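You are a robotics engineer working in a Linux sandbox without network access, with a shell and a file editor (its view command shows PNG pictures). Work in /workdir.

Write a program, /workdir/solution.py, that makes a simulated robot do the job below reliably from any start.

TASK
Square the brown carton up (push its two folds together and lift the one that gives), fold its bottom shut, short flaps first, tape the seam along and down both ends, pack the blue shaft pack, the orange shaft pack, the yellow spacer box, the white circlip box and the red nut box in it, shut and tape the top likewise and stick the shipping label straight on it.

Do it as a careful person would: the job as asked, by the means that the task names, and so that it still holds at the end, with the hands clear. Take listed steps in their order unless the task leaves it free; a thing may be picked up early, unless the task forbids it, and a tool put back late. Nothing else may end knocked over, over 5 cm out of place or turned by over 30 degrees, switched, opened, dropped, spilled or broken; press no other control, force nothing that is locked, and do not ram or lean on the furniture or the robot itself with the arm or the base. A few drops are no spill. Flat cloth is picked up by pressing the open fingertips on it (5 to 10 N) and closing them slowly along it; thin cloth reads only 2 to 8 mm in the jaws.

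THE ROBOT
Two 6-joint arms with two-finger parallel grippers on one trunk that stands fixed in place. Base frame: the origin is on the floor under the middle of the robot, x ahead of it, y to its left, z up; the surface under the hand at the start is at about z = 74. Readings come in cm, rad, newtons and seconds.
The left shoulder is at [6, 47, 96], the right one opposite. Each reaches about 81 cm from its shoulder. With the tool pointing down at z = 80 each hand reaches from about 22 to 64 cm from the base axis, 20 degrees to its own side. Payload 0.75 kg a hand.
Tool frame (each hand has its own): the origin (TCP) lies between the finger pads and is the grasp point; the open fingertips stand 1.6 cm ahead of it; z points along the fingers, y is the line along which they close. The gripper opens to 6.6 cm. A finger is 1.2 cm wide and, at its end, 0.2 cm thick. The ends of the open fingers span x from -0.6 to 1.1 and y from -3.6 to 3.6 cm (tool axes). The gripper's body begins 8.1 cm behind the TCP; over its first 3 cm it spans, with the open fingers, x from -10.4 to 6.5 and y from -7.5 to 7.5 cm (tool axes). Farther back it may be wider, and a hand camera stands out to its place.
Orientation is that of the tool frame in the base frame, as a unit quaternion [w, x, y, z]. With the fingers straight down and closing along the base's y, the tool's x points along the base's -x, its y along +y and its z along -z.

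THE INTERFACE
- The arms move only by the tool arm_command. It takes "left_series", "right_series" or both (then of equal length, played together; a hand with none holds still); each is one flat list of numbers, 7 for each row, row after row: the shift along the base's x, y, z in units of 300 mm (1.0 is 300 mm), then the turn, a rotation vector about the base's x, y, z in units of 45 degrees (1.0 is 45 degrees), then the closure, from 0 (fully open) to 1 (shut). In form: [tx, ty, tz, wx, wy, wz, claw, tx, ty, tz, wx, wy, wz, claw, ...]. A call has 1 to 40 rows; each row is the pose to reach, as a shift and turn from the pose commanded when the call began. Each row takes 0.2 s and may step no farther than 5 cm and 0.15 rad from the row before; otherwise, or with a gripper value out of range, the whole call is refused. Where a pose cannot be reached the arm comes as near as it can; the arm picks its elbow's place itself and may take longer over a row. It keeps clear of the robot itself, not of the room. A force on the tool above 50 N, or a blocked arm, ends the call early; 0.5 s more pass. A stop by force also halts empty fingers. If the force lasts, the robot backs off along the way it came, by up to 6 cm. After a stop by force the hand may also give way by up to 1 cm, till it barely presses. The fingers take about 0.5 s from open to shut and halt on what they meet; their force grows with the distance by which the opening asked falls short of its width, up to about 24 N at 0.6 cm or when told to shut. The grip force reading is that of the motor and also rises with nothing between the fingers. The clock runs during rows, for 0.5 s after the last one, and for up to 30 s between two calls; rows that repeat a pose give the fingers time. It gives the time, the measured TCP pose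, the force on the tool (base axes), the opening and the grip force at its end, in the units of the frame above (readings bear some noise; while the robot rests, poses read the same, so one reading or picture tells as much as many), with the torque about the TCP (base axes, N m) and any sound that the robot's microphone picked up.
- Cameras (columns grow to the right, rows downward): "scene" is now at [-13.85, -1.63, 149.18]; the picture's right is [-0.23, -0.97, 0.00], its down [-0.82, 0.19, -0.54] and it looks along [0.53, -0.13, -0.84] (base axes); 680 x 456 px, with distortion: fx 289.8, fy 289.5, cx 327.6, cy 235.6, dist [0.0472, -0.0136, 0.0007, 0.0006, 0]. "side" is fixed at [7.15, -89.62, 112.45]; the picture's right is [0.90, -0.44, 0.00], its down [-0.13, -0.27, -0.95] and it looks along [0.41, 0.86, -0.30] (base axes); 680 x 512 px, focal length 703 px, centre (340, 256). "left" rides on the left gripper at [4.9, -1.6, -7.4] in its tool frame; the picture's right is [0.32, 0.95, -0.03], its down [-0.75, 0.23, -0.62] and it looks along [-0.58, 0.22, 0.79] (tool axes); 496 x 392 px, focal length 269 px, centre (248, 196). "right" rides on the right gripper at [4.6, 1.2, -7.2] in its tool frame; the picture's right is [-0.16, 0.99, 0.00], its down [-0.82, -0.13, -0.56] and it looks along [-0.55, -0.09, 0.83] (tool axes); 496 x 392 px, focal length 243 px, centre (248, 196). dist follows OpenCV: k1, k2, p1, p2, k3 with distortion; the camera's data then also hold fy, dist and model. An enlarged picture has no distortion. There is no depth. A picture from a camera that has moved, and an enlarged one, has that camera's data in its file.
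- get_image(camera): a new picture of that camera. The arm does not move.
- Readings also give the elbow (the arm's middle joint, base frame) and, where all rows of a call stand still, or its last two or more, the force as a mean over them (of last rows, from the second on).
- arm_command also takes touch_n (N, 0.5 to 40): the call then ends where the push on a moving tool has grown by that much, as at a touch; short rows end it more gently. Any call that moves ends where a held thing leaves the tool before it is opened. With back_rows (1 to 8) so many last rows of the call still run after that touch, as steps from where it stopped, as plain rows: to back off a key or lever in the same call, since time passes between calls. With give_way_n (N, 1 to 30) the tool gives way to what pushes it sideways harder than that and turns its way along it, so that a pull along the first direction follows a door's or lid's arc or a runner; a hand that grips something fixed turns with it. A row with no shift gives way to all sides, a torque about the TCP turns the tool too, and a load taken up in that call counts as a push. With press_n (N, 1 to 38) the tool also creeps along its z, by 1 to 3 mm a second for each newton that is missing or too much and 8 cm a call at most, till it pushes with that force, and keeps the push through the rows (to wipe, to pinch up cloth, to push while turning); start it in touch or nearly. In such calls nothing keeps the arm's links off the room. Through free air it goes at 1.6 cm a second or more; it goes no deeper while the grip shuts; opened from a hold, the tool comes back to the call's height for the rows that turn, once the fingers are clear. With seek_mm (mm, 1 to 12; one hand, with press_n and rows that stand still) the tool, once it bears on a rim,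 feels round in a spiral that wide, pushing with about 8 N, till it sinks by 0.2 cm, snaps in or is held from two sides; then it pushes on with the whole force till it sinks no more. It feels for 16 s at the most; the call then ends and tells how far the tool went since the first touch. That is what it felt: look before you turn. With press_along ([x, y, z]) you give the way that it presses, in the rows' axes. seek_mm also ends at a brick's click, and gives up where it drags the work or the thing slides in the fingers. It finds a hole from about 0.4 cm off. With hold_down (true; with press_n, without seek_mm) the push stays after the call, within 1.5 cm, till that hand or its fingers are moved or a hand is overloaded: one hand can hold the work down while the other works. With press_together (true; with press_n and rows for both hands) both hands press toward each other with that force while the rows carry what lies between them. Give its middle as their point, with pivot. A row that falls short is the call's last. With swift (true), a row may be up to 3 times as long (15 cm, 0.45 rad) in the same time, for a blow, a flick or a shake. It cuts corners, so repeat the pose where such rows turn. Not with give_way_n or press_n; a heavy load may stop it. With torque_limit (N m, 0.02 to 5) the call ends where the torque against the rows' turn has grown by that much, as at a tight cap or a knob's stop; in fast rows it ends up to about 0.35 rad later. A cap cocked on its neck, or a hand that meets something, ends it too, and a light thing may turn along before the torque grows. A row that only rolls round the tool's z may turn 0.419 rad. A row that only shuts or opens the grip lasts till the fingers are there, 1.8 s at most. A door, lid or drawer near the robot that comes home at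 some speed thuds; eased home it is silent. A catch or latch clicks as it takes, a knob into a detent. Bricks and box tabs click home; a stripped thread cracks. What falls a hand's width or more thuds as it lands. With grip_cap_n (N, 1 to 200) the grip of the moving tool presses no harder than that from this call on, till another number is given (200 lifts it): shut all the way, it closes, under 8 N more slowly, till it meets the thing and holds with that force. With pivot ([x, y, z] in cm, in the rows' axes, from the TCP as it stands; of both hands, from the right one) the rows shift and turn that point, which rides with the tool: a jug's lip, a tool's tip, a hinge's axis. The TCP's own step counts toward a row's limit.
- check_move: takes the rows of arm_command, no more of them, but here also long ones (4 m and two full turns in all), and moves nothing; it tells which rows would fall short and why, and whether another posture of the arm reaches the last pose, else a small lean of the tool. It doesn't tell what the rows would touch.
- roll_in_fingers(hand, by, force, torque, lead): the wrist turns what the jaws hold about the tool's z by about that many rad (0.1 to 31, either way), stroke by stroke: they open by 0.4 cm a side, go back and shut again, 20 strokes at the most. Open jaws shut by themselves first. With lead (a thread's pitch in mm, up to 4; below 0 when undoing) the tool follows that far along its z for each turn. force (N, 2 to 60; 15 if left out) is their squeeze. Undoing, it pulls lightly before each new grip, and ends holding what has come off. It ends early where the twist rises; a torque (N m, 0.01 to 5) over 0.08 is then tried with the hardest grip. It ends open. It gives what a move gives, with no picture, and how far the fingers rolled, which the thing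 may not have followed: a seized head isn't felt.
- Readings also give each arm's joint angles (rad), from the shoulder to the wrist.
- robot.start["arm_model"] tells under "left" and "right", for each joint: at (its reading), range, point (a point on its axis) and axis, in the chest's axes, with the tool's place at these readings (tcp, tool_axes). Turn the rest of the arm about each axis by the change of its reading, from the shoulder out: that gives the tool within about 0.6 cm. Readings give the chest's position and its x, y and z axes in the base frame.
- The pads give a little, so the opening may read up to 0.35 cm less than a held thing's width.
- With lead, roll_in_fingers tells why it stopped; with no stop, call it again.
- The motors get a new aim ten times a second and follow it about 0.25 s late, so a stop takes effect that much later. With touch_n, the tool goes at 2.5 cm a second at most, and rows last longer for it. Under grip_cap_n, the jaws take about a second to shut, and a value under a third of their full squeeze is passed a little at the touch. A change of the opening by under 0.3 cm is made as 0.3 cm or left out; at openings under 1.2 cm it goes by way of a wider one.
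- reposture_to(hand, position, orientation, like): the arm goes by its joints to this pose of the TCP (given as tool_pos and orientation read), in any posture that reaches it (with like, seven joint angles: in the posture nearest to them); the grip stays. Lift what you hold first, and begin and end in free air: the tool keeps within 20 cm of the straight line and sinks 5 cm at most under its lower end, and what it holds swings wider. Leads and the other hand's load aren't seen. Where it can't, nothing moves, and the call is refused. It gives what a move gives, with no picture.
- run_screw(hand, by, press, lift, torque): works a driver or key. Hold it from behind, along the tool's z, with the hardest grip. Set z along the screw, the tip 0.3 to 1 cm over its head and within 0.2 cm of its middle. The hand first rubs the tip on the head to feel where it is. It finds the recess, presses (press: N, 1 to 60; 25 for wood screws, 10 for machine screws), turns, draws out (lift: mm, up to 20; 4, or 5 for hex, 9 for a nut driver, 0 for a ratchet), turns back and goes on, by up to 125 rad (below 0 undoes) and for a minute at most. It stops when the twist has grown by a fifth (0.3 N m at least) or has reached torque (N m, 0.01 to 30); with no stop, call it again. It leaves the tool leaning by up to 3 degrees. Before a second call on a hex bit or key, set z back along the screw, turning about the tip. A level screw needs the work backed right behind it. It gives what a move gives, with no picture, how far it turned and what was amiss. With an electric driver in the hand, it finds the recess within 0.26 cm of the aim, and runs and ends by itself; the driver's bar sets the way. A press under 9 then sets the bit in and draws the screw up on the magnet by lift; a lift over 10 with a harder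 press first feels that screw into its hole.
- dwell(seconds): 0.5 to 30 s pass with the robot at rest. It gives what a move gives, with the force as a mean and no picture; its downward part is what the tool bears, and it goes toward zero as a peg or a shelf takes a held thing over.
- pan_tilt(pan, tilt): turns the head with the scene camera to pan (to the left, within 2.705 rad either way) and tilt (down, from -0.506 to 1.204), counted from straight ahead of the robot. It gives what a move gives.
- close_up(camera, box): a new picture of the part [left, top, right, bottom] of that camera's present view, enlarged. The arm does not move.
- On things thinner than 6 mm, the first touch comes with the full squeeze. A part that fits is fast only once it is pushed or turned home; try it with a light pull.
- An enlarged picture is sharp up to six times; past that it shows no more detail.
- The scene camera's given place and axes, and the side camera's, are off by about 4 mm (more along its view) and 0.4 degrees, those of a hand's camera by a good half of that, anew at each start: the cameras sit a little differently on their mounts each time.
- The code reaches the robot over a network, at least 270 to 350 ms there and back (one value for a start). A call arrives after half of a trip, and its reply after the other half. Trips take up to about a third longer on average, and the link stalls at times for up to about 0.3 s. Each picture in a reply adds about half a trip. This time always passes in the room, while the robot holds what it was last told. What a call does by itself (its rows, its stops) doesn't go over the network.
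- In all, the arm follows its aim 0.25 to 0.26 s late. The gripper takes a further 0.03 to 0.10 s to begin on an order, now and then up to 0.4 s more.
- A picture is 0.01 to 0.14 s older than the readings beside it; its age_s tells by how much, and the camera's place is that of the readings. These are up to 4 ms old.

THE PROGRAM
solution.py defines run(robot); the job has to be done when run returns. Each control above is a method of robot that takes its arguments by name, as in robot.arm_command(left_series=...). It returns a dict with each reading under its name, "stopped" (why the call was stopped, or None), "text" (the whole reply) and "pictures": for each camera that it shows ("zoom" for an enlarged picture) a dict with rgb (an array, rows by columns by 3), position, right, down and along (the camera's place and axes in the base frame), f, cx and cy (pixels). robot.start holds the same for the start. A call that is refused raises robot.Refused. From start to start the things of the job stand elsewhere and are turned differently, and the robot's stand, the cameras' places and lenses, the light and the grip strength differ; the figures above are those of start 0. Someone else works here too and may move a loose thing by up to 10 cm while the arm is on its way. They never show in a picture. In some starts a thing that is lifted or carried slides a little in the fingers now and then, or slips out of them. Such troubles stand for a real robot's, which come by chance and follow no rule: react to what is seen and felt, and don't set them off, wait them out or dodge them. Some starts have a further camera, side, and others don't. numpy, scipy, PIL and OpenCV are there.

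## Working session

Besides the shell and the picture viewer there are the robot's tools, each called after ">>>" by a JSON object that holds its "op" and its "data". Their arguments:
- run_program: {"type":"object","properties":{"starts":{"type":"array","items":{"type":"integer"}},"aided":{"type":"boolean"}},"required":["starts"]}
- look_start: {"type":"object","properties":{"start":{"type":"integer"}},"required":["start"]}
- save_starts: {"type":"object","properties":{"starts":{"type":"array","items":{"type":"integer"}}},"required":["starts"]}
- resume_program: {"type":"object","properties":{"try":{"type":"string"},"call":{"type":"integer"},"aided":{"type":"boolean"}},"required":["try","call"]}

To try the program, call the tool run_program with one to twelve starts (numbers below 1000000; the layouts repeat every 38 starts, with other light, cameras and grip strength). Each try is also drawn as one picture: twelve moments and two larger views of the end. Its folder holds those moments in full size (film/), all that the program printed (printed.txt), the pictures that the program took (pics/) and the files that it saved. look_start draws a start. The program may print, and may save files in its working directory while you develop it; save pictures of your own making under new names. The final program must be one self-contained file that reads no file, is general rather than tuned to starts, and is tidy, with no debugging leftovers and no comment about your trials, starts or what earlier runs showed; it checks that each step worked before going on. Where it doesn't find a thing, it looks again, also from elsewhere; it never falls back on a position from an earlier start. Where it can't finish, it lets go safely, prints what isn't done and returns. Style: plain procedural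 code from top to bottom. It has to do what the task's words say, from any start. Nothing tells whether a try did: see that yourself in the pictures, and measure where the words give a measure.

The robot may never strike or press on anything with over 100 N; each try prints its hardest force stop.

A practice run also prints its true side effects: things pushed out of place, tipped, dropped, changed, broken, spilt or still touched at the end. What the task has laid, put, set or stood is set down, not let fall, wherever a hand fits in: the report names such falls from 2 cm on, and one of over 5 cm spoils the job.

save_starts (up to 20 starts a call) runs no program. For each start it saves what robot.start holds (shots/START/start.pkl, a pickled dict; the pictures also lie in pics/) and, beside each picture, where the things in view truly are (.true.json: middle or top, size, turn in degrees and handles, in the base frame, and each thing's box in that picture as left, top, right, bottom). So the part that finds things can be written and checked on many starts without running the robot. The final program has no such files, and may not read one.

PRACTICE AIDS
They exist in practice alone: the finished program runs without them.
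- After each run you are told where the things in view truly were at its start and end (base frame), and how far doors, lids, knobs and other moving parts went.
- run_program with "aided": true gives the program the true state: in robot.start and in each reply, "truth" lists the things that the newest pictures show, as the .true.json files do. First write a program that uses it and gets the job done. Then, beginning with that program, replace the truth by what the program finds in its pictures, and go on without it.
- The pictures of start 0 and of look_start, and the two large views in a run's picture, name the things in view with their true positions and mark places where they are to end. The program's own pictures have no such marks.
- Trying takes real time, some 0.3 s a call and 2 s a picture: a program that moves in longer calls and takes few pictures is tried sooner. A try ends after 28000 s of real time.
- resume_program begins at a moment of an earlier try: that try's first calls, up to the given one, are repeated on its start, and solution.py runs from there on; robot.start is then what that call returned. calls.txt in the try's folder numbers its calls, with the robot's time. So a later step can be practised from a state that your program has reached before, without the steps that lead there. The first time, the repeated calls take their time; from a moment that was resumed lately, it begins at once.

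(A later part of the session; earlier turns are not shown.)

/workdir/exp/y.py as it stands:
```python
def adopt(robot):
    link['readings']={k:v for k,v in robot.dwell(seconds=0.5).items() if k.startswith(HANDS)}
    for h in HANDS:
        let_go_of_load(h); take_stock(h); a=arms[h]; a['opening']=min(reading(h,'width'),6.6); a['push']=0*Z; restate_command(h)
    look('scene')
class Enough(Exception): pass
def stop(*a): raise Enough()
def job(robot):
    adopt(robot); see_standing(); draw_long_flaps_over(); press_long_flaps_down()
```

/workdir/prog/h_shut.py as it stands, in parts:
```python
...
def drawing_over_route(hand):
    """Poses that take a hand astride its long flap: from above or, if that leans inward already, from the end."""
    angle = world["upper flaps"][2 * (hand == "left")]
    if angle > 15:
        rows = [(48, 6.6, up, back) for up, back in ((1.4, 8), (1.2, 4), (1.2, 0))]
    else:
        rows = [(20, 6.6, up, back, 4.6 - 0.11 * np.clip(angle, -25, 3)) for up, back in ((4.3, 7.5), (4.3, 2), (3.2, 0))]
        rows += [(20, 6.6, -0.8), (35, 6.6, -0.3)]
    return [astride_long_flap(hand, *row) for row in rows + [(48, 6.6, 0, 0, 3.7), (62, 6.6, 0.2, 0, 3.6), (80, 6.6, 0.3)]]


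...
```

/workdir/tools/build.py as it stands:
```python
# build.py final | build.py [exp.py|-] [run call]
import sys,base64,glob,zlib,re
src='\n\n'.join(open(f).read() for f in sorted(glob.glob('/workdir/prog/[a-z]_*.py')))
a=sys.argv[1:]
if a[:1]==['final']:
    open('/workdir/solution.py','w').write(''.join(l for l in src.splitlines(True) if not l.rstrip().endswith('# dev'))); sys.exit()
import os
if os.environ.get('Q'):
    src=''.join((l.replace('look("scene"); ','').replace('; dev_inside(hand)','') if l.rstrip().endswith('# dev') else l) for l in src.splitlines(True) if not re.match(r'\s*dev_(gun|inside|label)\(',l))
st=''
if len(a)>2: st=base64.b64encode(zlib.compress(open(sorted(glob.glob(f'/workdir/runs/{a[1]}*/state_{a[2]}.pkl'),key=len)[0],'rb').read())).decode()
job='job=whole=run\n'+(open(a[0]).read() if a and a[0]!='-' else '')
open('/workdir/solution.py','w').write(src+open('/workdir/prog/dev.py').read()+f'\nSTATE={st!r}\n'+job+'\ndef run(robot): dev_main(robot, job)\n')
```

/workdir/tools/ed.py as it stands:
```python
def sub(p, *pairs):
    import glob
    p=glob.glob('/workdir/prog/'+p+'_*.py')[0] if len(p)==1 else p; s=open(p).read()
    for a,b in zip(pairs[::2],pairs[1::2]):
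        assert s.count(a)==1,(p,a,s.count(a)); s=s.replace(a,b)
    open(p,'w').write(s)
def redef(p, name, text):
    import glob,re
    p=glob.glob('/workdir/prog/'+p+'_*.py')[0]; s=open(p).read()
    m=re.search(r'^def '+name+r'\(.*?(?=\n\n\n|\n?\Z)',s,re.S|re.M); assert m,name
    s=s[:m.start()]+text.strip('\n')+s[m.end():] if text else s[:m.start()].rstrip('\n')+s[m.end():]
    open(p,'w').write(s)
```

>>> {"op": "resume_program", "data": {"try": "160_start519724", "call": 265, "aided": true}}

```text
start 519724: the program ran to its end; ended at 587 s after 13 calls; force stops 0; side effects: ct carton back bottom is still touched; ct carton right bottom is still touched; ct carton front bottom is still touched; picture: runs/171_start519724/film.png
truly, at the start (base frame, cm): brown carton middle [45.5, -17.2, 74.3], turned -94.0 degrees; blue shaft pack middle [63.4, -13.1, 75.3], turned -90.0 degrees; brown carton inside top [41.1, -16.9, 82.5], turned -94.0 degrees; orange shaft pack middle [63.2, -40.7, 75.3], turned -93.0 degrees; yellow spacer box middle [49.8, 1.6, 75.8], turned 168.0 degrees; white circlip box middle [47.2, 13.4, 75.7], turned 176.0 degrees; red nut box middle [34.3, 17.7, 75.7], turned 33.0 degrees; shipping label middle [57.4, 15.1, 81.5], turned -94.0 degrees; brown carton back wall middle [44.4, -33.1, 75.3], turned to 178.0 degrees (shut 90.0, open 0.0); brown carton back bottom flap middle [35.3, -32.5, 75.3], turned to 0.0 degrees (shut 90.0, open 0.0); brown carton right bottom flap middle [35.3, -38.0, 74.6], turned to -0.0 degrees (shut 90.0, open 0.0); brown carton back top flap middle [53.5, -33.8, 75.3], turned to 0.0 degrees (shut 90.0, open 0.0); brown carton front bottom flap middle [36.4, -16.6, 74.3],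 turned to 0.0 degrees (shut 90.0, open 0.0); brown carton left wall middle [45.9, -11.7, 75.0], turned to 2.0 degrees (shut 90.0, open 0.0); brown carton left bottom flap middle [37.2, -11.1, 75.0], turned to 0.0 degrees (shut 90.0, open 0.0); brown carton front top flap middle [54.6, -17.8, 74.3], turned to 0.0 degrees (shut 90.0, open 0.0)
truly, at the end (base frame, cm): brown carton middle [34.5, -21.2, 87.3], turned -50.0 degrees; blue shaft pack middle [63.4, -13.1, 75.3], turned -90.0 degrees; brown carton inside top [40.8, -16.0, 91.7], turned -50.0 degrees; orange shaft pack middle [63.2, -40.7, 75.3], turned -93.0 degrees; yellow spacer box middle [49.1, 25.2, 75.7], turned -90.0 degrees; white circlip box middle [40.1, 26.0, 75.7], turned -121.0 degrees; red nut box middle [34.3, 17.7, 75.7], turned 33.0 degrees; shipping label middle [57.4, 15.1, 81.5], turned -94.0 degrees; brown carton right bottom flap middle [46.9, -23.4, 91.7], turned to 93.7 degrees (shut 90.0, open 0.0); brown carton left bottom flap middle [34.6, -8.5, 92.8], turned to 77.5 degrees (shut 90.0, open 0.0); brown carton back bottom flap middle [46.7, -11.2, 96.3], turned to 8.3 degrees (shut 90.0, open 0.0); brown carton front bottom flap middle [35.1, -20.7, 96.3], turned to 11.5 degrees (shut 90.0, open 0.0); brown carton right wall middle [49.5, -26.5, 87.3], turned to 89.8 degrees (shut 90.0, open 0.0); brown carton left wall middle [32.1, -5.5, 87.3], turned to 89.8 degrees (shut 90.0, open 0.0); brown carton back wall middle [47.1, -10.8, 87.2], turned to 90.2 degrees (shut 90.0, open 0.0); brown carton right top flap middle [49.4, -26.5, 78.5], turned to 1.4 degrees (shut 90.0, open 0.0)
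truly, parts that move: brown carton back wall turns from 90 (shut) to 0 (open) degrees: 178 at the start, 90.1 to 178 on the way, 90.2 at the end; brown carton back bottom flap turns from 90 (shut) to 0 (open) degrees: 0 at the start, -5.3 to 9.1 on the way, 8.3 at the end; brown carton right bottom flap turns from 90 (shut) to 0 (open) degrees: -0 at the start, -0 to 109.1 on the way, 93.7 at the end; brown carton back top flap turns from 90 (shut) to 0 (open) degrees: 0 at the start, 0 to 0 on the way, 0 at the end; brown carton front bottom flap turns from 90 (shut) to 0 (open) degrees: 0 at the start, -5.3 to 11.7 on the way, 11.5 at the end; brown carton left wall turns from 90 (shut) to 0 (open) degrees: 2 at the start, 2 to 89.9 on the way, 89.8 at the end; brown carton left bottom flap turns from 90 (shut) to 0 (open) degrees: 0 at the start, 0 to 102.7 on the way, 77.5 at the end; brown carton front top flap turns from 90 (shut) to 0 (open) degrees: 0 at the start, 0 to 0 on the way, 0 at the end
```

```bash
cd /workdir && grep -v "^[0-9]* spotted" runs/171*/log.txt | cut -c1-230 | head -32
```

```text
246 carton fit [ 40.47 -16.12 -50.4   88.42  -1.48  45.76  -0.04  55.  ] 0.93 0.91
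246  carton (34.00 -21.40 87.30) -51.00 90  {leftB:52.5 rightB:55.9}
249 carton fit [ 40.48 -16.11 -50.42  88.42  -1.19  45.29  -0.02  55.  ] 0.94 0.93
249  carton (34.00 -21.40 87.30) -51.00 90  {leftB:52.5 rightB:55.9}
250 forks down l p [40.   -5.32 95.11] dp [ 0.34 -0.05  2.81] dR [-2.9 -0.9  0.9] F [-3.5  9.4 16.7] w 6.53
250 forks down r p [ 41.9  -26.77  94.69] dp [0.63 0.2  2.39] dR [ 3.3 -3.5 -0.3] F [-8.3 -6.8 24.5] w 6.51
251  carton (34.10 -21.20 87.30) -49.00 90  {backB:-5.0 backwall:93.7 frontB:-4.4 leftB:71.8 leftwall:86.3 rightB:73.1 rightwall:86.3}
252 forks pressed l p [39.77 -5.4  94.78] dp [ 0.11 -0.13  2.48] dR [-3.8  0.2  1.8] F [ 0.5  5.4 27.4] w 6.5
252 forks pressed r p [ 42.2  -26.77  94.59] dp [0.93 0.2  2.29] dR [ 3.8 -4.5 -0.2] F [-8.9 -6.8 32.9] w 6.51
253  carton (34.20 -21.20 87.30) -49.00 90  {backB:-5.3 backwall:93.7 frontB:-5.3 leftB:74.5 leftwall:86.3 rightB:74.2 rightwall:86.3}
254 ! (stopped in row 14 (right hand): the arm was blocked (hand on something outside); the commanded pose is now the measured one)
254 CRASH Trouble stopped in row 14 (right hand): the arm was blocked (hand on something outside); the commanded pose is now the measured one (job:3047 draw_long_flaps_over:1697 along:1513 move:511 follow:379 go_on_after:408)
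254 CKPT end t 587.00 cpu 1.16
```

```bash
cd /workdir && cat > /tmp/e.py <<'EOF'
exec(open('/workdir/tools/ed.py').read())
sub('h','''rows += [(20, 6.6, -0.8), (35, 6.6, -0.3)]''','''rows += [(20, 6.6, -0.8, 0, 4.2), (35, 6.6, -0.3, 0, 4)]''')
EOF
python3 /tmp/e.py; python3 tools/build.py exp/y.py 168_start519724 242
```

```text
(no output)
```

>>> {"op": "resume_program", "data": {"try": "160_start519724", "call": 265, "aided": true}}

```text
start 519724: the program ran to its end; ended at 624 s after 30 calls; force stops 0; side effects: ct carton back bottom is still touched; ct carton front bottom is still touched; picture: runs/172_start519724/film.png
truly, at the start (base frame, cm): brown carton middle [45.5, -17.2, 74.3], turned -94.0 degrees; blue shaft pack middle [63.4, -13.1, 75.3], turned -90.0 degrees; brown carton inside top [41.1, -16.9, 82.5], turned -94.0 degrees; orange shaft pack middle [63.2, -40.7, 75.3], turned -93.0 degrees; yellow spacer box middle [49.8, 1.6, 75.8], turned 168.0 degrees; white circlip box middle [47.2, 13.4, 75.7], turned 176.0 degrees; red nut box middle [34.3, 17.7, 75.7], turned 33.0 degrees; shipping label middle [57.4, 15.1, 81.5], turned -94.0 degrees; brown carton back wall middle [44.4, -33.1, 75.3], turned to 178.0 degrees (shut 90.0, open 0.0); brown carton back bottom flap middle [35.3, -32.5, 75.3], turned to 0.0 degrees (shut 90.0, open 0.0); brown carton right bottom flap middle [35.3, -38.0, 74.6], turned to -0.0 degrees (shut 90.0, open 0.0); brown carton back top flap middle [53.5, -33.8, 75.3], turned to 0.0 degrees (shut 90.0, open 0.0); brown carton front bottom flap middle [36.4, -16.6, 74.3], turned to 0.0 degrees (shut 90.0, open 0.0); brown carton left wall middle [45.9, -11.7, 75.0], turned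 to 2.0 degrees (shut 90.0, open 0.0); brown carton left bottom flap middle [37.2, -11.1, 75.0], turned to 0.0 degrees (shut 90.0, open 0.0); brown carton front top flap middle [54.6, -17.8, 74.3], turned to 0.0 degrees (shut 90.0, open 0.0)
truly, at the end (base frame, cm): brown carton middle [34.0, -21.3, 87.3], turned -51.0 degrees; blue shaft pack middle [63.4, -13.1, 75.3], turned -90.0 degrees; brown carton inside top [40.4, -16.1, 91.8], turned -51.0 degrees; orange shaft pack middle [63.2, -40.7, 75.3], turned -93.0 degrees; yellow spacer box middle [49.1, 25.2, 75.7], turned -90.0 degrees; white circlip box middle [40.1, 26.0, 75.7], turned -121.0 degrees; red nut box middle [34.3, 17.7, 75.7], turned 33.0 degrees; shipping label middle [57.4, 15.1, 81.5], turned -94.0 degrees; brown carton right bottom flap middle [46.5, -23.6, 92.0], turned to 89.7 degrees (shut 90.0, open 0.0); brown carton back bottom flap middle [43.6, -13.6, 92.4], turned to 89.5 degrees (shut 90.0, open 0.0); brown carton front bottom flap middle [37.2, -18.7, 92.4], turned to 90.0 degrees (shut 90.0, open 0.0); brown carton left bottom flap middle [34.3, -8.7, 92.0], turned to 89.7 degrees (shut 90.0, open 0.0); brown carton left wall middle [31.8, -5.5, 87.3], turned to 89.5 degrees (shut 90.0, open 0.0); brown carton right wall middle [49.1, -26.8, 87.3], turned to 89.5 degrees (shut 90.0, open 0.0); brown carton back wall middle [46.8, -11.0, 87.3], turned to 90.5 degrees (shut 90.0, open 0.0); brown carton left top flap middle [31.7, -5.5, 78.6], turned to -1.3 degrees (shut 90.0, open 0.0)
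truly, parts that move: brown carton back wall turns from 90 (shut) to 0 (open) degrees: 178 at the start, 90.5 to 178 on the way, 90.5 at the end; brown carton back bottom flap turns from 90 (shut) to 0 (open) degrees: 0 at the start, -0.9 to 89.5 on the way, 89.5 at the end; brown carton right bottom flap turns from 90 (shut) to 0 (open) degrees: -0 at the start, -0 to 101.6 on the way, 89.7 at the end; brown carton back top flap turns from 90 (shut) to 0 (open) degrees: 0 at the start, 0 to 2.7 on the way, 2.6 at the end; brown carton front bottom flap turns from 90 (shut) to 0 (open) degrees: 0 at the start, 0 to 90 on the way, 90 at the end; brown carton left wall turns from 90 (shut) to 0 (open) degrees: 2 at the start, 2 to 89.5 on the way, 89.5 at the end; brown carton left bottom flap turns from 90 (shut) to 0 (open) degrees: 0 at the start, 0 to 100.4 on the way, 89.7 at the end; brown carton front top flap turns from 90 (shut) to 0 (open) degrees: 0 at the start, 0 to 0 on the way, 0 at the end
```

```bash
cd /workdir && grep -v "^[0-9]* spotted" runs/172*/log.txt | cut -c1-230 | head -42
```

```text
246 carton fit [ 40.47 -16.11 -50.42  88.39  -1.48  45.42   0.    55.  ] 0.92 0.91
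246  carton (34.00 -21.40 87.30) -51.00 90  {leftB:52.5 rightB:55.9}
249 carton fit [ 40.48 -16.11 -50.43  88.42  -1.19  45.28  -0.01  55.  ] 0.94 0.93
249  carton (34.00 -21.40 87.30) -51.00 90  {leftB:52.5 rightB:55.9}
250 forks down l p [40.77 -4.54 93.22] dp [0.32 0.08 0.93] dR [-1.2 -0.4  0.5] F [1.8 2.6 8.2] w 6.54
250 forks down r p [ 40.48 -27.56  93.13] dp [-0.01  0.04  0.83] dR [ 1.1 -1.4  0.4] F [-0.4 -3.4 16.3] w 6.5
251  carton (34.00 -21.20 87.30) -50.00 90  {backwall:91.7 leftB:99.6 leftwall:88.3 rightB:101.1 rightwall:88.3}
252 forks pressed l p [40.79 -4.46 93.04] dp [0.35 0.16 0.74] dR [-1.9  0.7  1.4] F [ 1.9  5.3 20.1] w 6.48
252 forks pressed r p [ 40.58 -27.61  92.93] dp [ 0.09 -0.01  0.63] dR [ 1.7 -2.2  0.7] F [-3.6 -4.6 24.6] w 6.43
253  carton (34.10 -21.20 87.30) -50.00 90  {backwall:91.7 leftB:100.4 leftwall:88.3 rightB:101.6 rightwall:88.3}
254 rolled l p [38.51 -7.34 95.11] dp [ 0.15  0.31 -0.16] dR [-1.4  2.2  1.7] F [-3.  13.8 16.8] w 6.43
254 rolled r p [ 42.63 -24.5   95.22] dp [ 0.05  0.09 -0.05] dR [ 1.2 -1.1  1.1] F [-13.9  -4.8  12.7] w 6.45
255  carton (34.00 -21.30 87.30) -50.00 90  {backB:36.4 backwall:91.7 frontB:40.5 leftB:94.1 leftwall:88.3 rightB:93.8 rightwall:88.3}
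256 closed l p [37.78 -7.15 93.31] dp [ 0.34 -0.05 -0.05] dR [-0.3 -0.2  0.7] F [ 8.7 -8.6 10.3] w 2.3
256 closed r p [ 43.2  -24.28  93.5 ] dp [-0.33  0.84  0.14] dR [1.2 0.3 1. ] F [-14.3   2.6  13.6] w 2.35
257 carton fit [ 40.4  -15.97 -50.76  89.18  65.29  89.96  69.32  90.  ] 0.95 0.73
257  carton (34.10 -21.20 87.30) -51.00 90  {backB:69.7 frontB:70.8 leftB:93.3 rightB:92.7}
259 carton fit [ 40.42 -15.97 -50.73  89.37  37.17  85.13  69.35  90.  ] 0.97 0.75
259  carton (34.10 -21.20 87.30) -51.00 90  {backB:69.8 frontB:37.5 leftB:93.3}
259 leaving r p [ 44.17 -26.75  96.1 ] dp [-0.06 -0.12 -0.07] dR [-0.2  0.4  0.2] F [-13.5  -1.1  -0.3] w 6.59
259 behind right 0.04
261 carton fit [ 40.4  -15.97 -50.74  89.31  35.96  88.    68.08  90.  ] 0.86 0.70
261  carton (34.10 -21.20 87.30) -51.00 90  {backB:69.8 frontB:37.5 leftB:93.3}
264 astride carton (34.10 -21.20 87.30) -51.00 90  {backB:69.8 frontB:71.7 leftB:93.3}
264 astride r p [ 43.04 -18.87  95.03] dp [-0.04  0.07  0.53] dR [ 0.5 -0.3 -0.2] F [ 2.5 -1.1  9.1] w 6.59
266 carton fit [ 40.37 -15.97 -50.79  89.5   67.44  88.2   68.64  90.  ] 0.95 0.65
266  carton (34.00 -21.30 87.30) -51.00 90  {backB:68.8 frontB:71.5}
266 leaving l p [36.04 -4.97 95.06] dp [-0.07  0.08 -0.2 ] dR [ 0.5 -0.1  0. ] F [ 6.2 -9.7 -4.6] w 4.53
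266 behind left 0.10
268 fork out carton (34.00 -21.30 87.30) -51.00 90  {backB:68.8 frontB:71.5}
270 held r p [ 42.95 -18.83  93.27] dp [0.05 0.25 0.27] dR [ 0.8 -0.2 -0.1] F [ 6.3  1.7 17.8] w 6.59
271 carton fit [ 40.34 -16.03 -50.59  88.81  90.    90.    90.    90.  ] 0.97 0.75
271  carton (34.00 -21.30 87.30) -51.00 90  {}
271 CKPT end t 622.90 cpu 5.04
```

```bash
cd /workdir && cat prog/l_pack.py
```

```text
# ------------------------------------------------------------------ packing

FLOOR = BOARD / 2 - HINGE_HEIGHTS[1]
# Where things go in the carton, as u, w and the height that they rest on: the packs side by side, the boxes in a row on them.
PACK_SLOTS = [(0, across, FLOOR) for across in (2.5, -2.5)]
BOX_SLOTS = [(way, 0, FLOOR + 2.8) for way in (8.8, -8.2, 0.3)]
BOX_CORNER = np.array([28.0, 32.0])   # boxes that are in the way go as near to here as they can
# Ways to take a pack or box, the easiest first: from which end, and how far the hand leans along it and across it.
MOVING_GRIPS = sorted(itertools.product((0, 180), range(-32, 57, 8), (0, 7, -7, 13, -13, 20, -20, 26, -26)),
                      key=lambda grip: abs(grip[1]) + 3 * abs(grip[2]))
LIFTING_GRIPS = [grip for grip in MOVING_GRIPS if grip[1] <= 32]
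DRAWING_GRIPS = sorted(itertools.product((0, 180), range(-12, 49, 12), (0, 9, -9, 18, -18, 25, -25, 31, -31, 34, -34)),
                       key=lambda grip: abs(grip[1] - 13) + 3 * abs(grip[2]))


def splay_flaps():
    """Bends the upper flaps outward to give a hand room between them."""
    see_standing()
    bend_flaps_outward(X, -Y)
    for hand in HANDS:
        park(hand)
    see_standing(SPREAD, (SPREAD[0], *OPEN[1:]))
    if max(world["upper flaps"][::2]) > -4:
        raise Trouble("the flaps do not stay apart")


@functools.cache
def leaning_fingers(end, slant, sideways):
    return turn(Z, end) @ turn(X, sideways) @ tool(lean(X, slant), x=-X)


def around(block, end, slant, sideways, back=0.0, offset=0.0, play=1.8):
    """A pose with a finger on each side of a pack or box. The hand leans by slant along it and by sideways across it."""
    half = block[2]
    opening = min(2 * half[1] + play, FULL_OPENING)
    fingers = leaning_fingers(end, slant, sideways)
    lowest = 0.55 + (opening / 2 - 0.6) * abs(cos_sin(sideways)[1]) + 0.6 * abs(cos_sin(slant)[1])
    depth = 0.4 + min(half[2] - lowest, 0.8)
    return in_frame(block, [offset, 0, 0.4] - (depth / fingers[2, 2] + back) * fingers[:, 2], fingers, opening)


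def route_around(block, grip, offset=0.0):
    return [around(block, *grip, back, offset, play) for back, play in ((10, 1.8), (3.5, 1.8), (0, 1.8), (0, 0.8))]


def weight_to_allow(name):
    """A box may weigh nearly as much as a pack."""
    return max(world["weights"][name], 4.3)


def likely_grips(hand, name, block, grips, offset, weight, margin=0.08, least=0.0):
    """Those of the grips that a hand has the reach, the strength and the room for."""
    fingers = block[1] @ np.array([leaning_fingers(*grip) for grip in grips])
    tips = block[0] + offset * block[1][:, 0] + 0.4 * Z - fingers[:, :, 2] / fingers[:, 2:, 2] / 2
    joints = postures_for(hand, tips, fingers)
    fit = (joint_margin(joints).max(1) > margin) & (strength_to_spare(hand, tips, fingers, weight) > 0.3)
    if fit.any():
        fit[fit] = clearance(hand, joints[fit, 0], 2 * block[2][1] + 1, (name, "table", *HANDS)) > least
    return list(itertools.compress(grips, fit))


def room_to_grip(hand, name, block, grip):
    """How much room a hand has to take a pack or box that lies like this block."""
    return room_along(hand, route_around(block, grip) + [around((block[0] + 5 * Z, *block[1:]), *grip)], (name, "table", *HANDS))


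def route_into(hand, name, slot, slant, pitch, carried_at, opening):
    """Poses that lower a thing, whose middle is at carried_at in the tool's axes, into a slot. The hand leans to the carton's middle."""
    inward, half = SIDE[hand] * X, things[name][2]
    fingers = turn(X, 4.6 * slot[1]) @ tool(lean(inward, slant), x=-inward)
    return [on_carton(slot + (half[2] + 0.3 + 0.1 * abs(slot[1]) + up) * Z - fingers @ carried_at, fingers, opening)
            for up in (15 - slot[2] + half[0] * abs(cos_sin(pitch)[1]), 2, 0)]


def room_to_lower(hand, name, slot, slant, pitch):
    return room_along(hand, route_into(hand, name, slot, slant, pitch, -0.8 * Z, 2 * things[name][2][1] + 1), ("table", *HANDS))


def packing_plan(name, block, slots, reserve=0.0):
    """The best hand, grip, slot and slant in the carton for a thing that lies like this block, or None."""
    @functools.cache
    def room_at_table(hand, grip):
        return room_to_grip(hand, name, block, grip)

    def awkwardness(hand, grip, slot, slant):
        roll = 4.6 * slot[1] * SIDE[hand] - grip[2]
        return abs(grip[1]) + 3 * abs(grip[2]) + abs(roll) + 5 * abs(slant - grip[1]) + 40 * slots.index(slot) * (name in BOXES)

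    grips, room_in_carton = upright(LIFTING_GRIPS, 13 if name in PACKS else 7), functools.cache(room_to_lower)
    plans = sorted(((hand, grip, slot, grip[1] + pitch) for hand in HANDS
                    for grip in likely_grips(hand, name, block, grips, 0, weight_to_allow(name) + 0.4 * reserve)
                    for slot in slots for pitch in (0, 4, -8, 8, -16)), key=lambda plan: awkwardness(*plan))
    for least, least_inside in ((1.0, 0.3), (0.2 + 0.7 * reserve, 0.35 * reserve - 0.1), (0.2 + 0.7 * reserve, 1.45 * reserve - 1.2)):
        for hand, grip, slot, slant in plans:
            if room_at_table(hand, grip) > least and room_in_carton(hand, name, slot, slant, slant - grip[1]) > least_inside:
                return hand, grip, slot, slant
    return None


def clear_of_carton(block):
    return gap_to(outline_of(block), [things[CARTON]]).min() > 1.2


def can_be_packed(name, block, slots, reserve):
    """Whether a thing that lies like this block could be packed. A carton that was taken aside counts as brought back."""
    if not stands_at(world["taping place"]):
        return packing_plan(name, block, slots, reserve)
    with carton_imagined(world["packing place"], world["upper flaps"], SHUT):
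        return clear_of_carton(block) and packing_plan(name, block, slots, reserve)


def drawn(block, offset, swing, pull, lift=0.0):
    """Where a pack that is held at an offset from its middle lies, when it is swung round its other end, pulled and lifted."""
    (middle, axes, half), end = block, np.sign(offset)
    turned = axes @ turn(Z, swing) @ turn(Y, -end * np.degrees(lift / (2 * half[0])))
    return middle + end * ((half[0] + pull) * turned[:, 0] - half[0] * axes[:, 0]), turned, half


def stages_of(name, draws):
    """How a pack lies before and after each stroke (swing, pull) of the draws (hand, offset, strokes)."""
    stages = [things[name]]
    for _, offset, strokes in draws:
        for stroke in strokes:
            stages.append(drawn(stages[-1], offset, *stroke))
    return stages


def drawing_route(name, draw, grip):
    """Poses that take a pack near one end, draw it over the table and leave it. In leaning fingers it stands on an edge, and rolls off it."""
    offset, stages, tilt = draw[1], stages_of(name, [draw]), leaning_fingers(*grip)[1, 2]
    middle, axes, half = stages[-1]
    before_rolling = (middle - 3.5 * tilt * abs(tilt) * axes[:, 1] + (0.2 + 3.5 * tilt ** 2) * Z, axes, half)
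    return (route_around(stages[0], grip, offset) + [around(drawn(block, offset, 0, 0, 1.3), *grip, 0, offset, 0.8) for block in stages]
            + [around(before_rolling, *grip, back, offset, 0.8) for back in (0, 0.3, 6)])


def trips(before, after, offset):
    """Whether the end of a pack that lies on the table would be pushed against the mat's edge."""
    gaps = [gap_to(middle - np.sign(offset) * half[0] * axes[:, 0], [world["mat"]]) for middle, axes, half in (before, after)]
    return gaps[0] > -2 and gaps[1] < min(gaps[0], 2)


def upright(grips, most):
    """Those of the grips that lean across the thing by no more than this."""
    return [grip for grip in grips if abs(grip[2]) <= most]


def search_draws(name, slots, careful, least):
    """Searches for draws that bring a pack to where it can be lifted. Gives them and the grip for the first, or None.

    A careful plan leans the hand little, and leaves its later draws a reserve, as a pack does not end just where it is drawn to.
    """
    def gaps(block):
        return gaps_to(outline_of(block), all_but(name)).min(1)

    def offer(effort, block, grips, draws):
        way_to_go = min(length((block[0] - shoulder(hand)) * FLAT) for hand in HANDS)
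        if grips:
            heapq.heappush(queue, (effort + way_to_go, draws, effort, block, grips))

    def offer_new_draws(effort, block, draws):
        for hand, share in itertools.product(HANDS, (0.88, -0.88, 0.6, -0.6) if name in PACKS else (0.6, -0.6)):
            offer(effort + 18 - 12 * abs(share), block, upright(DRAWING_GRIPS, 25 if careful else 90), draws + [(hand, share * block[2][0], ())])

    @functools.cache
    def best_grip(draw):
        return most_room(draw[0], first_grips[draw], lambda *grip: drawing_route(name, draw, grip), (name, "table", *HANDS), 0.3)

    first_gaps, first_grips, queue, seen = gaps(things[name]) - 0.4, {}, [], set()
    offer_new_draws(0, things[name], [])
    while queue and len(seen) < 12000:
        _, draws, effort, block, grips = heapq.heappop(queue)
        hand, offset, strokes = draws[-1]
        state = (hand, offset, not strokes, *np.round(block[0] / 2), round(yaw_of(block[1][:, 0]) / 8))
        if state in seen or (gaps(block) < np.minimum(1.6 if draws[1:] and careful else 0.8, first_gaps)).any():
            continue
        if draws[1:] and best_grip(draws[0])[0] < least:
            continue
        seen.add(state)
        grips = likely_grips(hand, name, block, grips, offset, 0, 0.14 if draws[1:] and careful else 0.04, 0 if draws[1:] else least + 0.4)
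        if not grips:
            continue
        first_grips.setdefault(draws[0], grips)
        for swing, pull in ((8, 0), (-8, 0), (0, 3), (0, -3)):
            after = drawn(block, offset, swing, pull)
            if gap_to(after[0], [world["table top"]]) < -5 and (pull >= 0 or not trips(block, after, offset)):
                offer(effort + 1 + 2 * (pull < 0), after, upright(grips, 90 if pull >= 0 else 18 if careful else 25),
                      draws[:-1] + [(hand, offset, (*strokes, (swing, pull)))])
        if strokes:
            offer_new_draws(effort + abs(grips[0][2]) / 6, block, draws)
            if can_be_packed(name, block, slots, 1.0) and best_grip(draws[0])[0] > least:
                note("search", len(seen), len(draws))  # dev
                return draws, best_grip(draws[0])[1]
    note("search", len(seen), "failed")  # dev
    return None


def drawing_plan(name, slots, careful):
    return search_draws(name, slots, careful, -0.4) or (None if careful else search_draws(name, slots, careful, -1.0))


def plan_without_boxes(name, slots, careful):
    boxes = {box: solids.pop(box) for box in BOXES if box in solids}
    plan = drawing_plan(name, slots, careful)
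    solids.update(boxes)
    return plan


def cleared_drawing_plan(name, slots, careful):
    """Moves the boxes off the way that a thing is best drawn along, and gives the plan for drawing it."""
    plan = plan_without_boxes(name, slots, careful)
    for margin in (3, 9) if plan else ():
        clear_boxes([(middle, axes, half + margin) for middle, axes, half in stages_of(name, plan[0])], 1)
        if among_boxes := drawing_plan(name, slots, careful):
            return among_boxes
    return None


def draw_nearer(name, draws, grip):
    """A pack is too heavy to lift at arm's length, so it is first drawn nearer by one end."""
    hand = draws[0][0]
    note("draw", name, hand, draws[0][1], "".join({8: "L", -8: "R", 3: "p", -3: "X"}[sum(s)] for s in draws[0][2]), grip)  # dev
    park(OTHER[hand])
    come_around(hand, name, lambda: drawing_route(name, draws[0], grip))
    route = drawing_route(name, draws[0], grip)
    move(step=0.9, hold=1, **{hand: route[2:4]})
    squeeze(hand, name)
    show("end grip", [hand])  # dev
    if not gripped(hand, name):
        raise Trouble(f"the {name} is not in the jaws")
    move(step=0.4, hold=1, push={hand: world["weights"][name] / 2 * Z}, **{hand: [(*route[4][:2], 0)]})
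    move(step=0.8, swing=3, **{hand: [(*pose[:2], 0) for pose in route[5:-3]]})
    show("drawn", [hand])  # dev
    move(step=0.4, push={hand: 0 * Z}, **{hand: [(*route[-3][:2], 0)]})
    move(hold=3, **{hand: [(*route[-2][:2], 5.5)]})
    move(**{hand: [(*route[-1][:2], 5.5)]})
    note_place(name, stages_of(name, draws[:1])[-1])
    note("expected", things[name][0], yaw_of(things[name][1][:, 0]))  # dev
    if not confirmed(name, look(hand)):
        park(hand)
        find(name)


def raking_route(name, side, share, yaw, angle, beyond):
    """Poses that hook the shut fingers over a thing's top edge on one side, and draw it back, though not against the mat's edge."""
    (middle, axes, half), away = things[name], heading(yaw)
    fingers, spot = tool(lean(away, angle), x=-Z), half * share * heading(side + 90)
    tip = spot + half * (heading(side) + Z) + beyond * (away - 0.33 * Z) - 0.6 * fingers[:, 0]
    pull = np.clip(abs(gap_to(middle + axes @ (spot - half * heading(side)), [world["mat"]])), 1.5, 4)
    return [in_frame(things[name], tip - back * away + up * Z, fingers, 0) for back, up in ((4, 7), (0, 2), (0, 0), (pull, 0), (pull, 5))]


def raking_plan(name):
    """The hand, and the numbers for the raking route, with which a thing is raked onto free table; or None."""
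    middle, axes, half = things[name]
    spots = list(itertools.product((90, 270), (0.8, -0.8, 0.92, -0.92))) * (name in PACKS) + [(side, 0) for side in (0, 90, 180, 270)]
    for beyond, angle, swivel, hand, (side, share) in itertools.product((1, 0.6), (54, 61, 48), (0, 8, -8, 16, -16), HANDS, spots):
        yaw = swivel + yaw_of((middle - shoulder(hand)) @ axes + half * share * heading(side + 90))
        route = raking_route(name, side, share, yaw, angle, beyond)
        raked_part = (route[3][0] * FLAT + middle * Z - 3 * axes @ heading(yaw), axes, np.minimum(half, 4))
        if heading(yaw) @ heading(side) > 0.75 and gap_to_others(name, raked_part) > 0.3 and room_along(hand, route, (name, "table", *HANDS)) > -0.3:
            return hand, (side, share, yaw, angle, beyond)
    return None


def rake_nearer(name):
    """What lies too far off to be gripped is raked a little nearer."""
    plan = raking_plan(name)
    note("rake", name, plan)  # dev
    if not plan:
        raise Trouble(f"the {name} is out of reach")
    hand, way = plan
    park(OTHER[hand])
    come_around(hand, name, lambda: raking_route(name, *way))
    route = raking_route(name, *way)
    move(step=0.5, **{hand: route[2:3]})
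    exert(**{hand: -10 * Z})
    move(step=0.3, **{hand: route[3:4]})
    exert(**{hand: 0 * Z})
    move(**{hand: route[4:]})
    park(hand)
    find(name)


def can_lift(hand, name, grip, share=1.0):
    """Whether a hand has the strength to lift a box where it lies, if it weighs this share of what is reckoned."""
    return strength_to_spare(hand, *around(things[name], *grip)[:2], share * world["weights"][name]) > 0


def moving_plan(name, suits):
    """The hand, grip and block with which a box gets to a free spot that suits(block), near to the left arm, or None."""
    def with_fingers(block):
        return (*block[:2], block[2] + 1.6 * Y)

    def awkwardness(hand, grip):
        lack = -min(strength_to_spare(hand, *around(things[name], *grip)[:2], weight_to_allow(name) + 1.5), 0)
        return abs(grip[1]) + 3 * abs(grip[2]) + 3 * min(lack, 15)

    @functools.cache
    def movable(hand, grip):
        return can_lift(hand, name, grip, 0.75) or shifting_plan(name, hand, grip) is not None

    middle, _, half = things[name]
    others = [with_fingers(things[box]) for box in BOXES if box != name and box in solids]
    spots = np.array(sorted(itertools.product(range(22, 60), range(-10, 51), [middle[2]]), key=lambda spot: length(spot[:2] - BOX_CORNER)))
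    spots = spots[(gap_to(spots, [world["table top"]]) < -3.2) & (gap_to(spots, all_but(name)) > 4.5)]
    rooms = {hand: {grip: room_to_grip(hand, name, things[name], grip) for grip in sorted(MOVING_GRIPS, key=functools.partial(awkwardness, hand))}
             for hand in HANDS}
    for least, hand in itertools.product((0.5, 0, -0.4, -0.7, -1), HANDS):
        grips = {}
        for grip in (grip for grip, room in rooms[hand].items() if room > least and movable(hand, grip)):
            grips.setdefault((*grip[:2], 0), grip)
        for spot, yaw in itertools.product(spots if grips else (), (90, -90, 60, -120, 120, -60, 0, 180)):
            goal = (spot, turn(Z, yaw), half)
            if gap_to(outline_of(goal), others).min() > 1 and gap_to_others(name, with_fingers(goal)) > 1 and suits(goal):
                for squared in likely_grips(hand, name, goal, list(grips), 0, 0):
                    if room_to_grip(hand, name, goal, squared) > 0.7:
                        return hand, grips[squared], goal
    return None


def shifting_plan(name, hand, grip):
    """The shifts along the shortest free way of a box to where the hand can lift it and need not lean across it, or None."""
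    block, squared = things[name], (*grip[:2], 0)
    least_gaps = np.minimum(gaps_to(outline_of(block), all_but(name)).min(1) - 0.3, 0.8)
    least_room = min(room_to_grip(hand, name, block, grip) - 0.3, 0.3)
    queue, seen = [(0, [(0, 0, 0)])], set()
    while queue:
        far, shifts = heapq.heappop(queue)
        if shifts[-1] in seen or far > 30:
            continue
        seen.add(shifts[-1])
        stage = (block[0] + shifts[-1], *block[1:])
        if ((far and gap_to(stage[0], [world["table top"]]) > -4) or (gaps_to(outline_of(stage), all_but(name)).min(1) < least_gaps).any()
                or room_to_grip(hand, name, stage, grip) < least_room):
            continue
        if far > 1.5 and likely_grips(hand, name, stage, [squared], 0, world["weights"][name]) and room_to_grip(hand, name, stage, squared) > 0.9:
            return np.array(shifts)
        for step in itertools.product((-1, 0, 1), (-1, 0, 1), [0]):
            heapq.heappush(queue, (far + np.hypot(*step[:2]), shifts + [tuple(np.add(shifts[-1], step))]))
    return None


def shift_box(name, hand, grip, shifts):
    """Shifts a box just above the table, so that it cannot fall."""
    reach_round(hand, name, lambda: route_around(things[name], grip))
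    close_on(hand, name)
    move(step=0.6, **{hand: [shifted(hand, shift) for shift in (*(shifts + 0.5 * Z), shifts[-1])]})
    show("shifted", [hand])  # dev
    leave(hand, (things[name][0] + shifts[-1], *things[name][1:]))
    park(hand)
    if not confirmed(name, look_closely(corners_of(*things[name]), 5)):
        raise Trouble(f"the {name} has not come along")


def move_aside(name, hand, grip, goal):
    """Carries a box to the goal. One that is too heavy at its reach, or would drop from fingers that lean across it, is first shifted nearer."""
    note("aside", name, hand, grip, things[name][0], goal[0], yaw_of(goal[1][:, 0]))  # dev
    if (abs(grip[2]) > 7 or not can_lift(hand, name, grip)) and (shifts := shifting_plan(name, hand, grip)) is not None:
        note("SHIFT", shifts[-1], len(shifts))  # dev
        shift_box(name, hand, grip, shifts)
        grip = (*grip[:2], 0)
    if abs(grip[2]) > 7: note("NOSHIFT")  # dev
    take(hand, name, lambda: route_around(things[name], grip))
    put_down(hand, goal)
    park(hand)


def well_placed(name, zones, margin, block):
    """Whether a box would be out of the zones, and could be taken while the carton stands open at the packing place."""
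    if gap_to(outline_of(block), zones).min() < margin:
        return False
    with carton_imagined(world["packing place"], SPREAD, SHUT):
        return any(room_to_grip("left", name, block, grip) > 0.8 for grip in likely_grips("left", name, block, MOVING_GRIPS, 0, 0))


def clear_boxes(zones, rounds):
    """Moves the boxes out of the zones. From the second round on, all are moved closer together to make room."""
    boxes = sorted((name for name in BOXES if name in solids), key=lambda name: length(find(name)[0][:2] - BOX_CORNER))
    for k, name in enumerate(boxes * rounds):
        misplaced = [box for box in boxes if not well_placed(box, zones, 0, things[box])]
        if name in misplaced or (misplaced and k >= len(boxes)):
            plan = moving_plan(name, functools.partial(well_placed, name, zones, 0.7))
            if plan and (name in misplaced or length(plan[2][0] - things[name][0]) > 1.2):
                move_aside(name, *plan)


def make_room():
    """Moves the boxes away from where the carton is going to be handled."""
    middle, axes, _ = find(CARTON)
    needed = [(middle - 24 * axes[:, 0], axes, np.array([4.0, 3.0, 9.0])), (middle - 22 * axes[:, 0], axes, np.array([3.5, 13.5, 9.0])),
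              (*standing_frame(*world["packing place"]), CARTON_HALF + [2, 2, 20])]
    clear_boxes(needed, 3)
    if any(gap_to(outline_of(things[name]), needed).min() < -1 for name in BOXES):
        raise Trouble("a box is in the carton's way")


def shift_carton(place):
    note("CARTON", place)  # dev
    carry_by_flaps(place)
    for hand in HANDS:
        park(hand)


def bring_nearer(name, slots):
    """Takes one step toward having a thing where it can be packed. If the carton is in the way, it is taken aside meanwhile."""
    def detour():
        return name in BOXES and moving_plan(name, lambda block: can_be_packed(name, block, slots, 0))

    aside = stands_at(world["taping place"])
    if aside and can_be_packed(name, things[name], slots, 0.3):
        return shift_carton(world["packing place"])
    if moving := detour():
        return move_aside(name, *moving)
    if drawing := cleared_drawing_plan(name, slots, True):
        return draw_nearer(name, *drawing)
    with carton_imagined(world["taping place"], world["upper flaps"], SHUT):
        more_room_aside = not aside and clear_of_carton(things[name]) and (detour() or plan_without_boxes(name, slots, True))
    if more_room_aside:
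        return shift_carton(world["taping place"])
    if drawing := cleared_drawing_plan(name, slots, False):
        return draw_nearer(name, *drawing)
    return rake_nearer(name)


def slipped_in(name, slots):
    """Looks whether a thing that has left the fingers over the carton lies in it, on its bottom or side. If so, it is noted as packed."""
    def nearest_slot(point):
        return min(slots, key=lambda slot: length(carton[0] + carton[1] @ slot - point))

    def shape(numbers):
        return as_parts([(start + numbers[:3], turn(Z, numbers[3]) @ axes @ turn(X, numbers[4]), half)])

    (middle, axes, half), carton = things[name], things[CARTON]
    if gap_to(middle, [carton]) > 0:
        return False
    start = middle * FLAT + (carton[0][2] + slots[0][2] + half[2]) * Z
    guesses = list(itertools.product((0, 2, -2), (0, 2, -2, 4, -4), [0], (0, 15, -15), (0, 45, 90, 135)))
    for hand in HANDS:
        if view := peek(hand, start):
            numbers, agreement, seen = best_fit(view, colour_of(name), hidden_part(view), shape, guesses, [1.5, 1.5, 0.6, 10, 15], 0.4)
            dev_view("slipped", view); note("slipped in", name, numbers, agreement, seen)  # dev
            park(hand)
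            if agreement > 0.55 and seen > 0.3:
                world["packed"][name] = nearest_slot(start + numbers[:3])
                del solids[name]
                return True
    return False


def put_in(name, slots, hand, grip, slot, slant):
    """Carries a thing into its slot. If it swings in the jaws on the way, it goes to the free slot where it comes down flattest."""
    def route():
        return route_into(hand, name, slot, slant, slant - held_at, arms[hand]["weight point"], 0)

    ways_in = [way for way in itertools.product(slots, range(-32, 49, 4)) if room_to_lower(hand, name, *way, 0) > 0.2] + [(slot, slant)]
    held_at = grip[1]
    park(OTHER[hand])
    take(hand, name, lambda: route_around(things[name], grip))
    try:
        travel(hand, route())
    except Trouble:
        if name in PACKS and gripped(hand, name):   # the arm could not raise it
            world["weights"][name] += 0.8
        raise
    see_in_hand(hand)
    held_at = np.degrees(np.arctan2(*-arms[hand]["grip"][1][2, ::2]))
    if abs(held_at - grip[1]) > 12:
        slot, slant = min(ways_in, key=lambda way: abs(way[1] - held_at))
        note("SWUNG", held_at, slot, slant)  # dev
        travel(hand, route())
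    see_standing()
    above, nearly, down = route()
    move(step=1, hold=1, **{hand: [above, nearly]})
    move(step=0.4, hold=1, **{hand: [down]})
    show("down", [hand]); dev_inside(hand)  # dev
    if held_up_by(hand) > (1.4 if name in PACKS else 0.9) or not gripped(hand, name):
        raise Trouble(f"the {name} does not get down into the carton")
    width, from_neighbour = float(reading(hand, "width")), 0.18 * slot[1] * things[CARTON][1][:, 1]
    release(hand, min(width + 0.4, FULL_OPENING))
    world["packed"][name] = slot
    move(step=0.15, hold=1, **{hand: [shifted(hand, from_neighbour, min(width + 1.2, FULL_OPENING))]})
    move(step=1.2, **{hand: [(*above[:2], arms[hand]["opening"])]})
    dev_inside(hand)  # dev
    park(hand)


def pack(name):
    """Puts a pack or box into the carton, after bringing it to where a hand can lift it."""
    slots = [slot for slot in (PACK_SLOTS if name in PACKS else BOX_SLOTS) if slot not in world["packed"].values()]
    see_standing()
    if name in world["packed"] or slipped_in(name, slots):
        return None
    find(name)
    for _ in range(12):
        if plan := packing_plan(name, things[name], slots):
            note("plan", name, plan)  # dev
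            return put_in(name, slots, *plan)
        bring_nearer(name, slots)
    raise Trouble(f"no hand can bring the {name} to the carton")
```

```bash
cd /workdir && cat runs/160_start768005/printed.txt; sed -n 645,668p runs/160_start768005/calls.txt | cut -c1-100; ls runs/168_start768005/state*
```

```text
Trouble in packing the blue shaft pack: the blue shaft pack was moved.
Trouble in packing the yellow spacer box: stopped in row 33 (left hand): the held thing left the tool; the commanded pose is now the measured one.
Trouble in packing the yellow spacer box: the yellow spacer box is not to be found.
Trouble in packing the yellow spacer box: the yellow spacer box is not to be found.
Trouble in packing the yellow spacer box: the yellow spacer box is not to be found.
Trouble in packing the yellow spacer box: the yellow spacer box is not to be found.
Trouble in packing the yellow spacer box: the yellow spacer box is not to be found.
Trouble in packing the yellow spacer box: the yellow spacer box is not to be found.
Trouble in packing the yellow spacer box: the yellow spacer box is not to be found.
Not done: packing the yellow spacer box, packing the white circlip box, packing the red nut box, bringing it back to the taping place, shutting and taping its top, putting the tape gun back, sticking the label on.
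645 1571.1 s arm_command
646 1573.6 s arm_command
647 1581.8 s arm_command
648 1583.5 s arm_command
649 1585.4 s arm_command
650 1586.7 s arm_command
651 1588.7 s arm_command
652 1590.2 s arm_command
653 1592.5 s arm_command
654 1593.7 s reposture_to
655 1598.3 s arm_command
656 1599.6 s arm_command
657 1601.4 s arm_command
658 1602.8 s arm_command
659 1605.1 s arm_command
660 1605.5 s close_up
661 1606.4 s close_up
662 1611.6 s arm_command
663 1612.0 s get_image
664 1617.4 s arm_command
665 1618.7 s pan_tilt
666 1619.1 s get_image
667 1619.6 s close_up
668 1620.2 s close_up
runs/168_start768005/state_139.pkl
```

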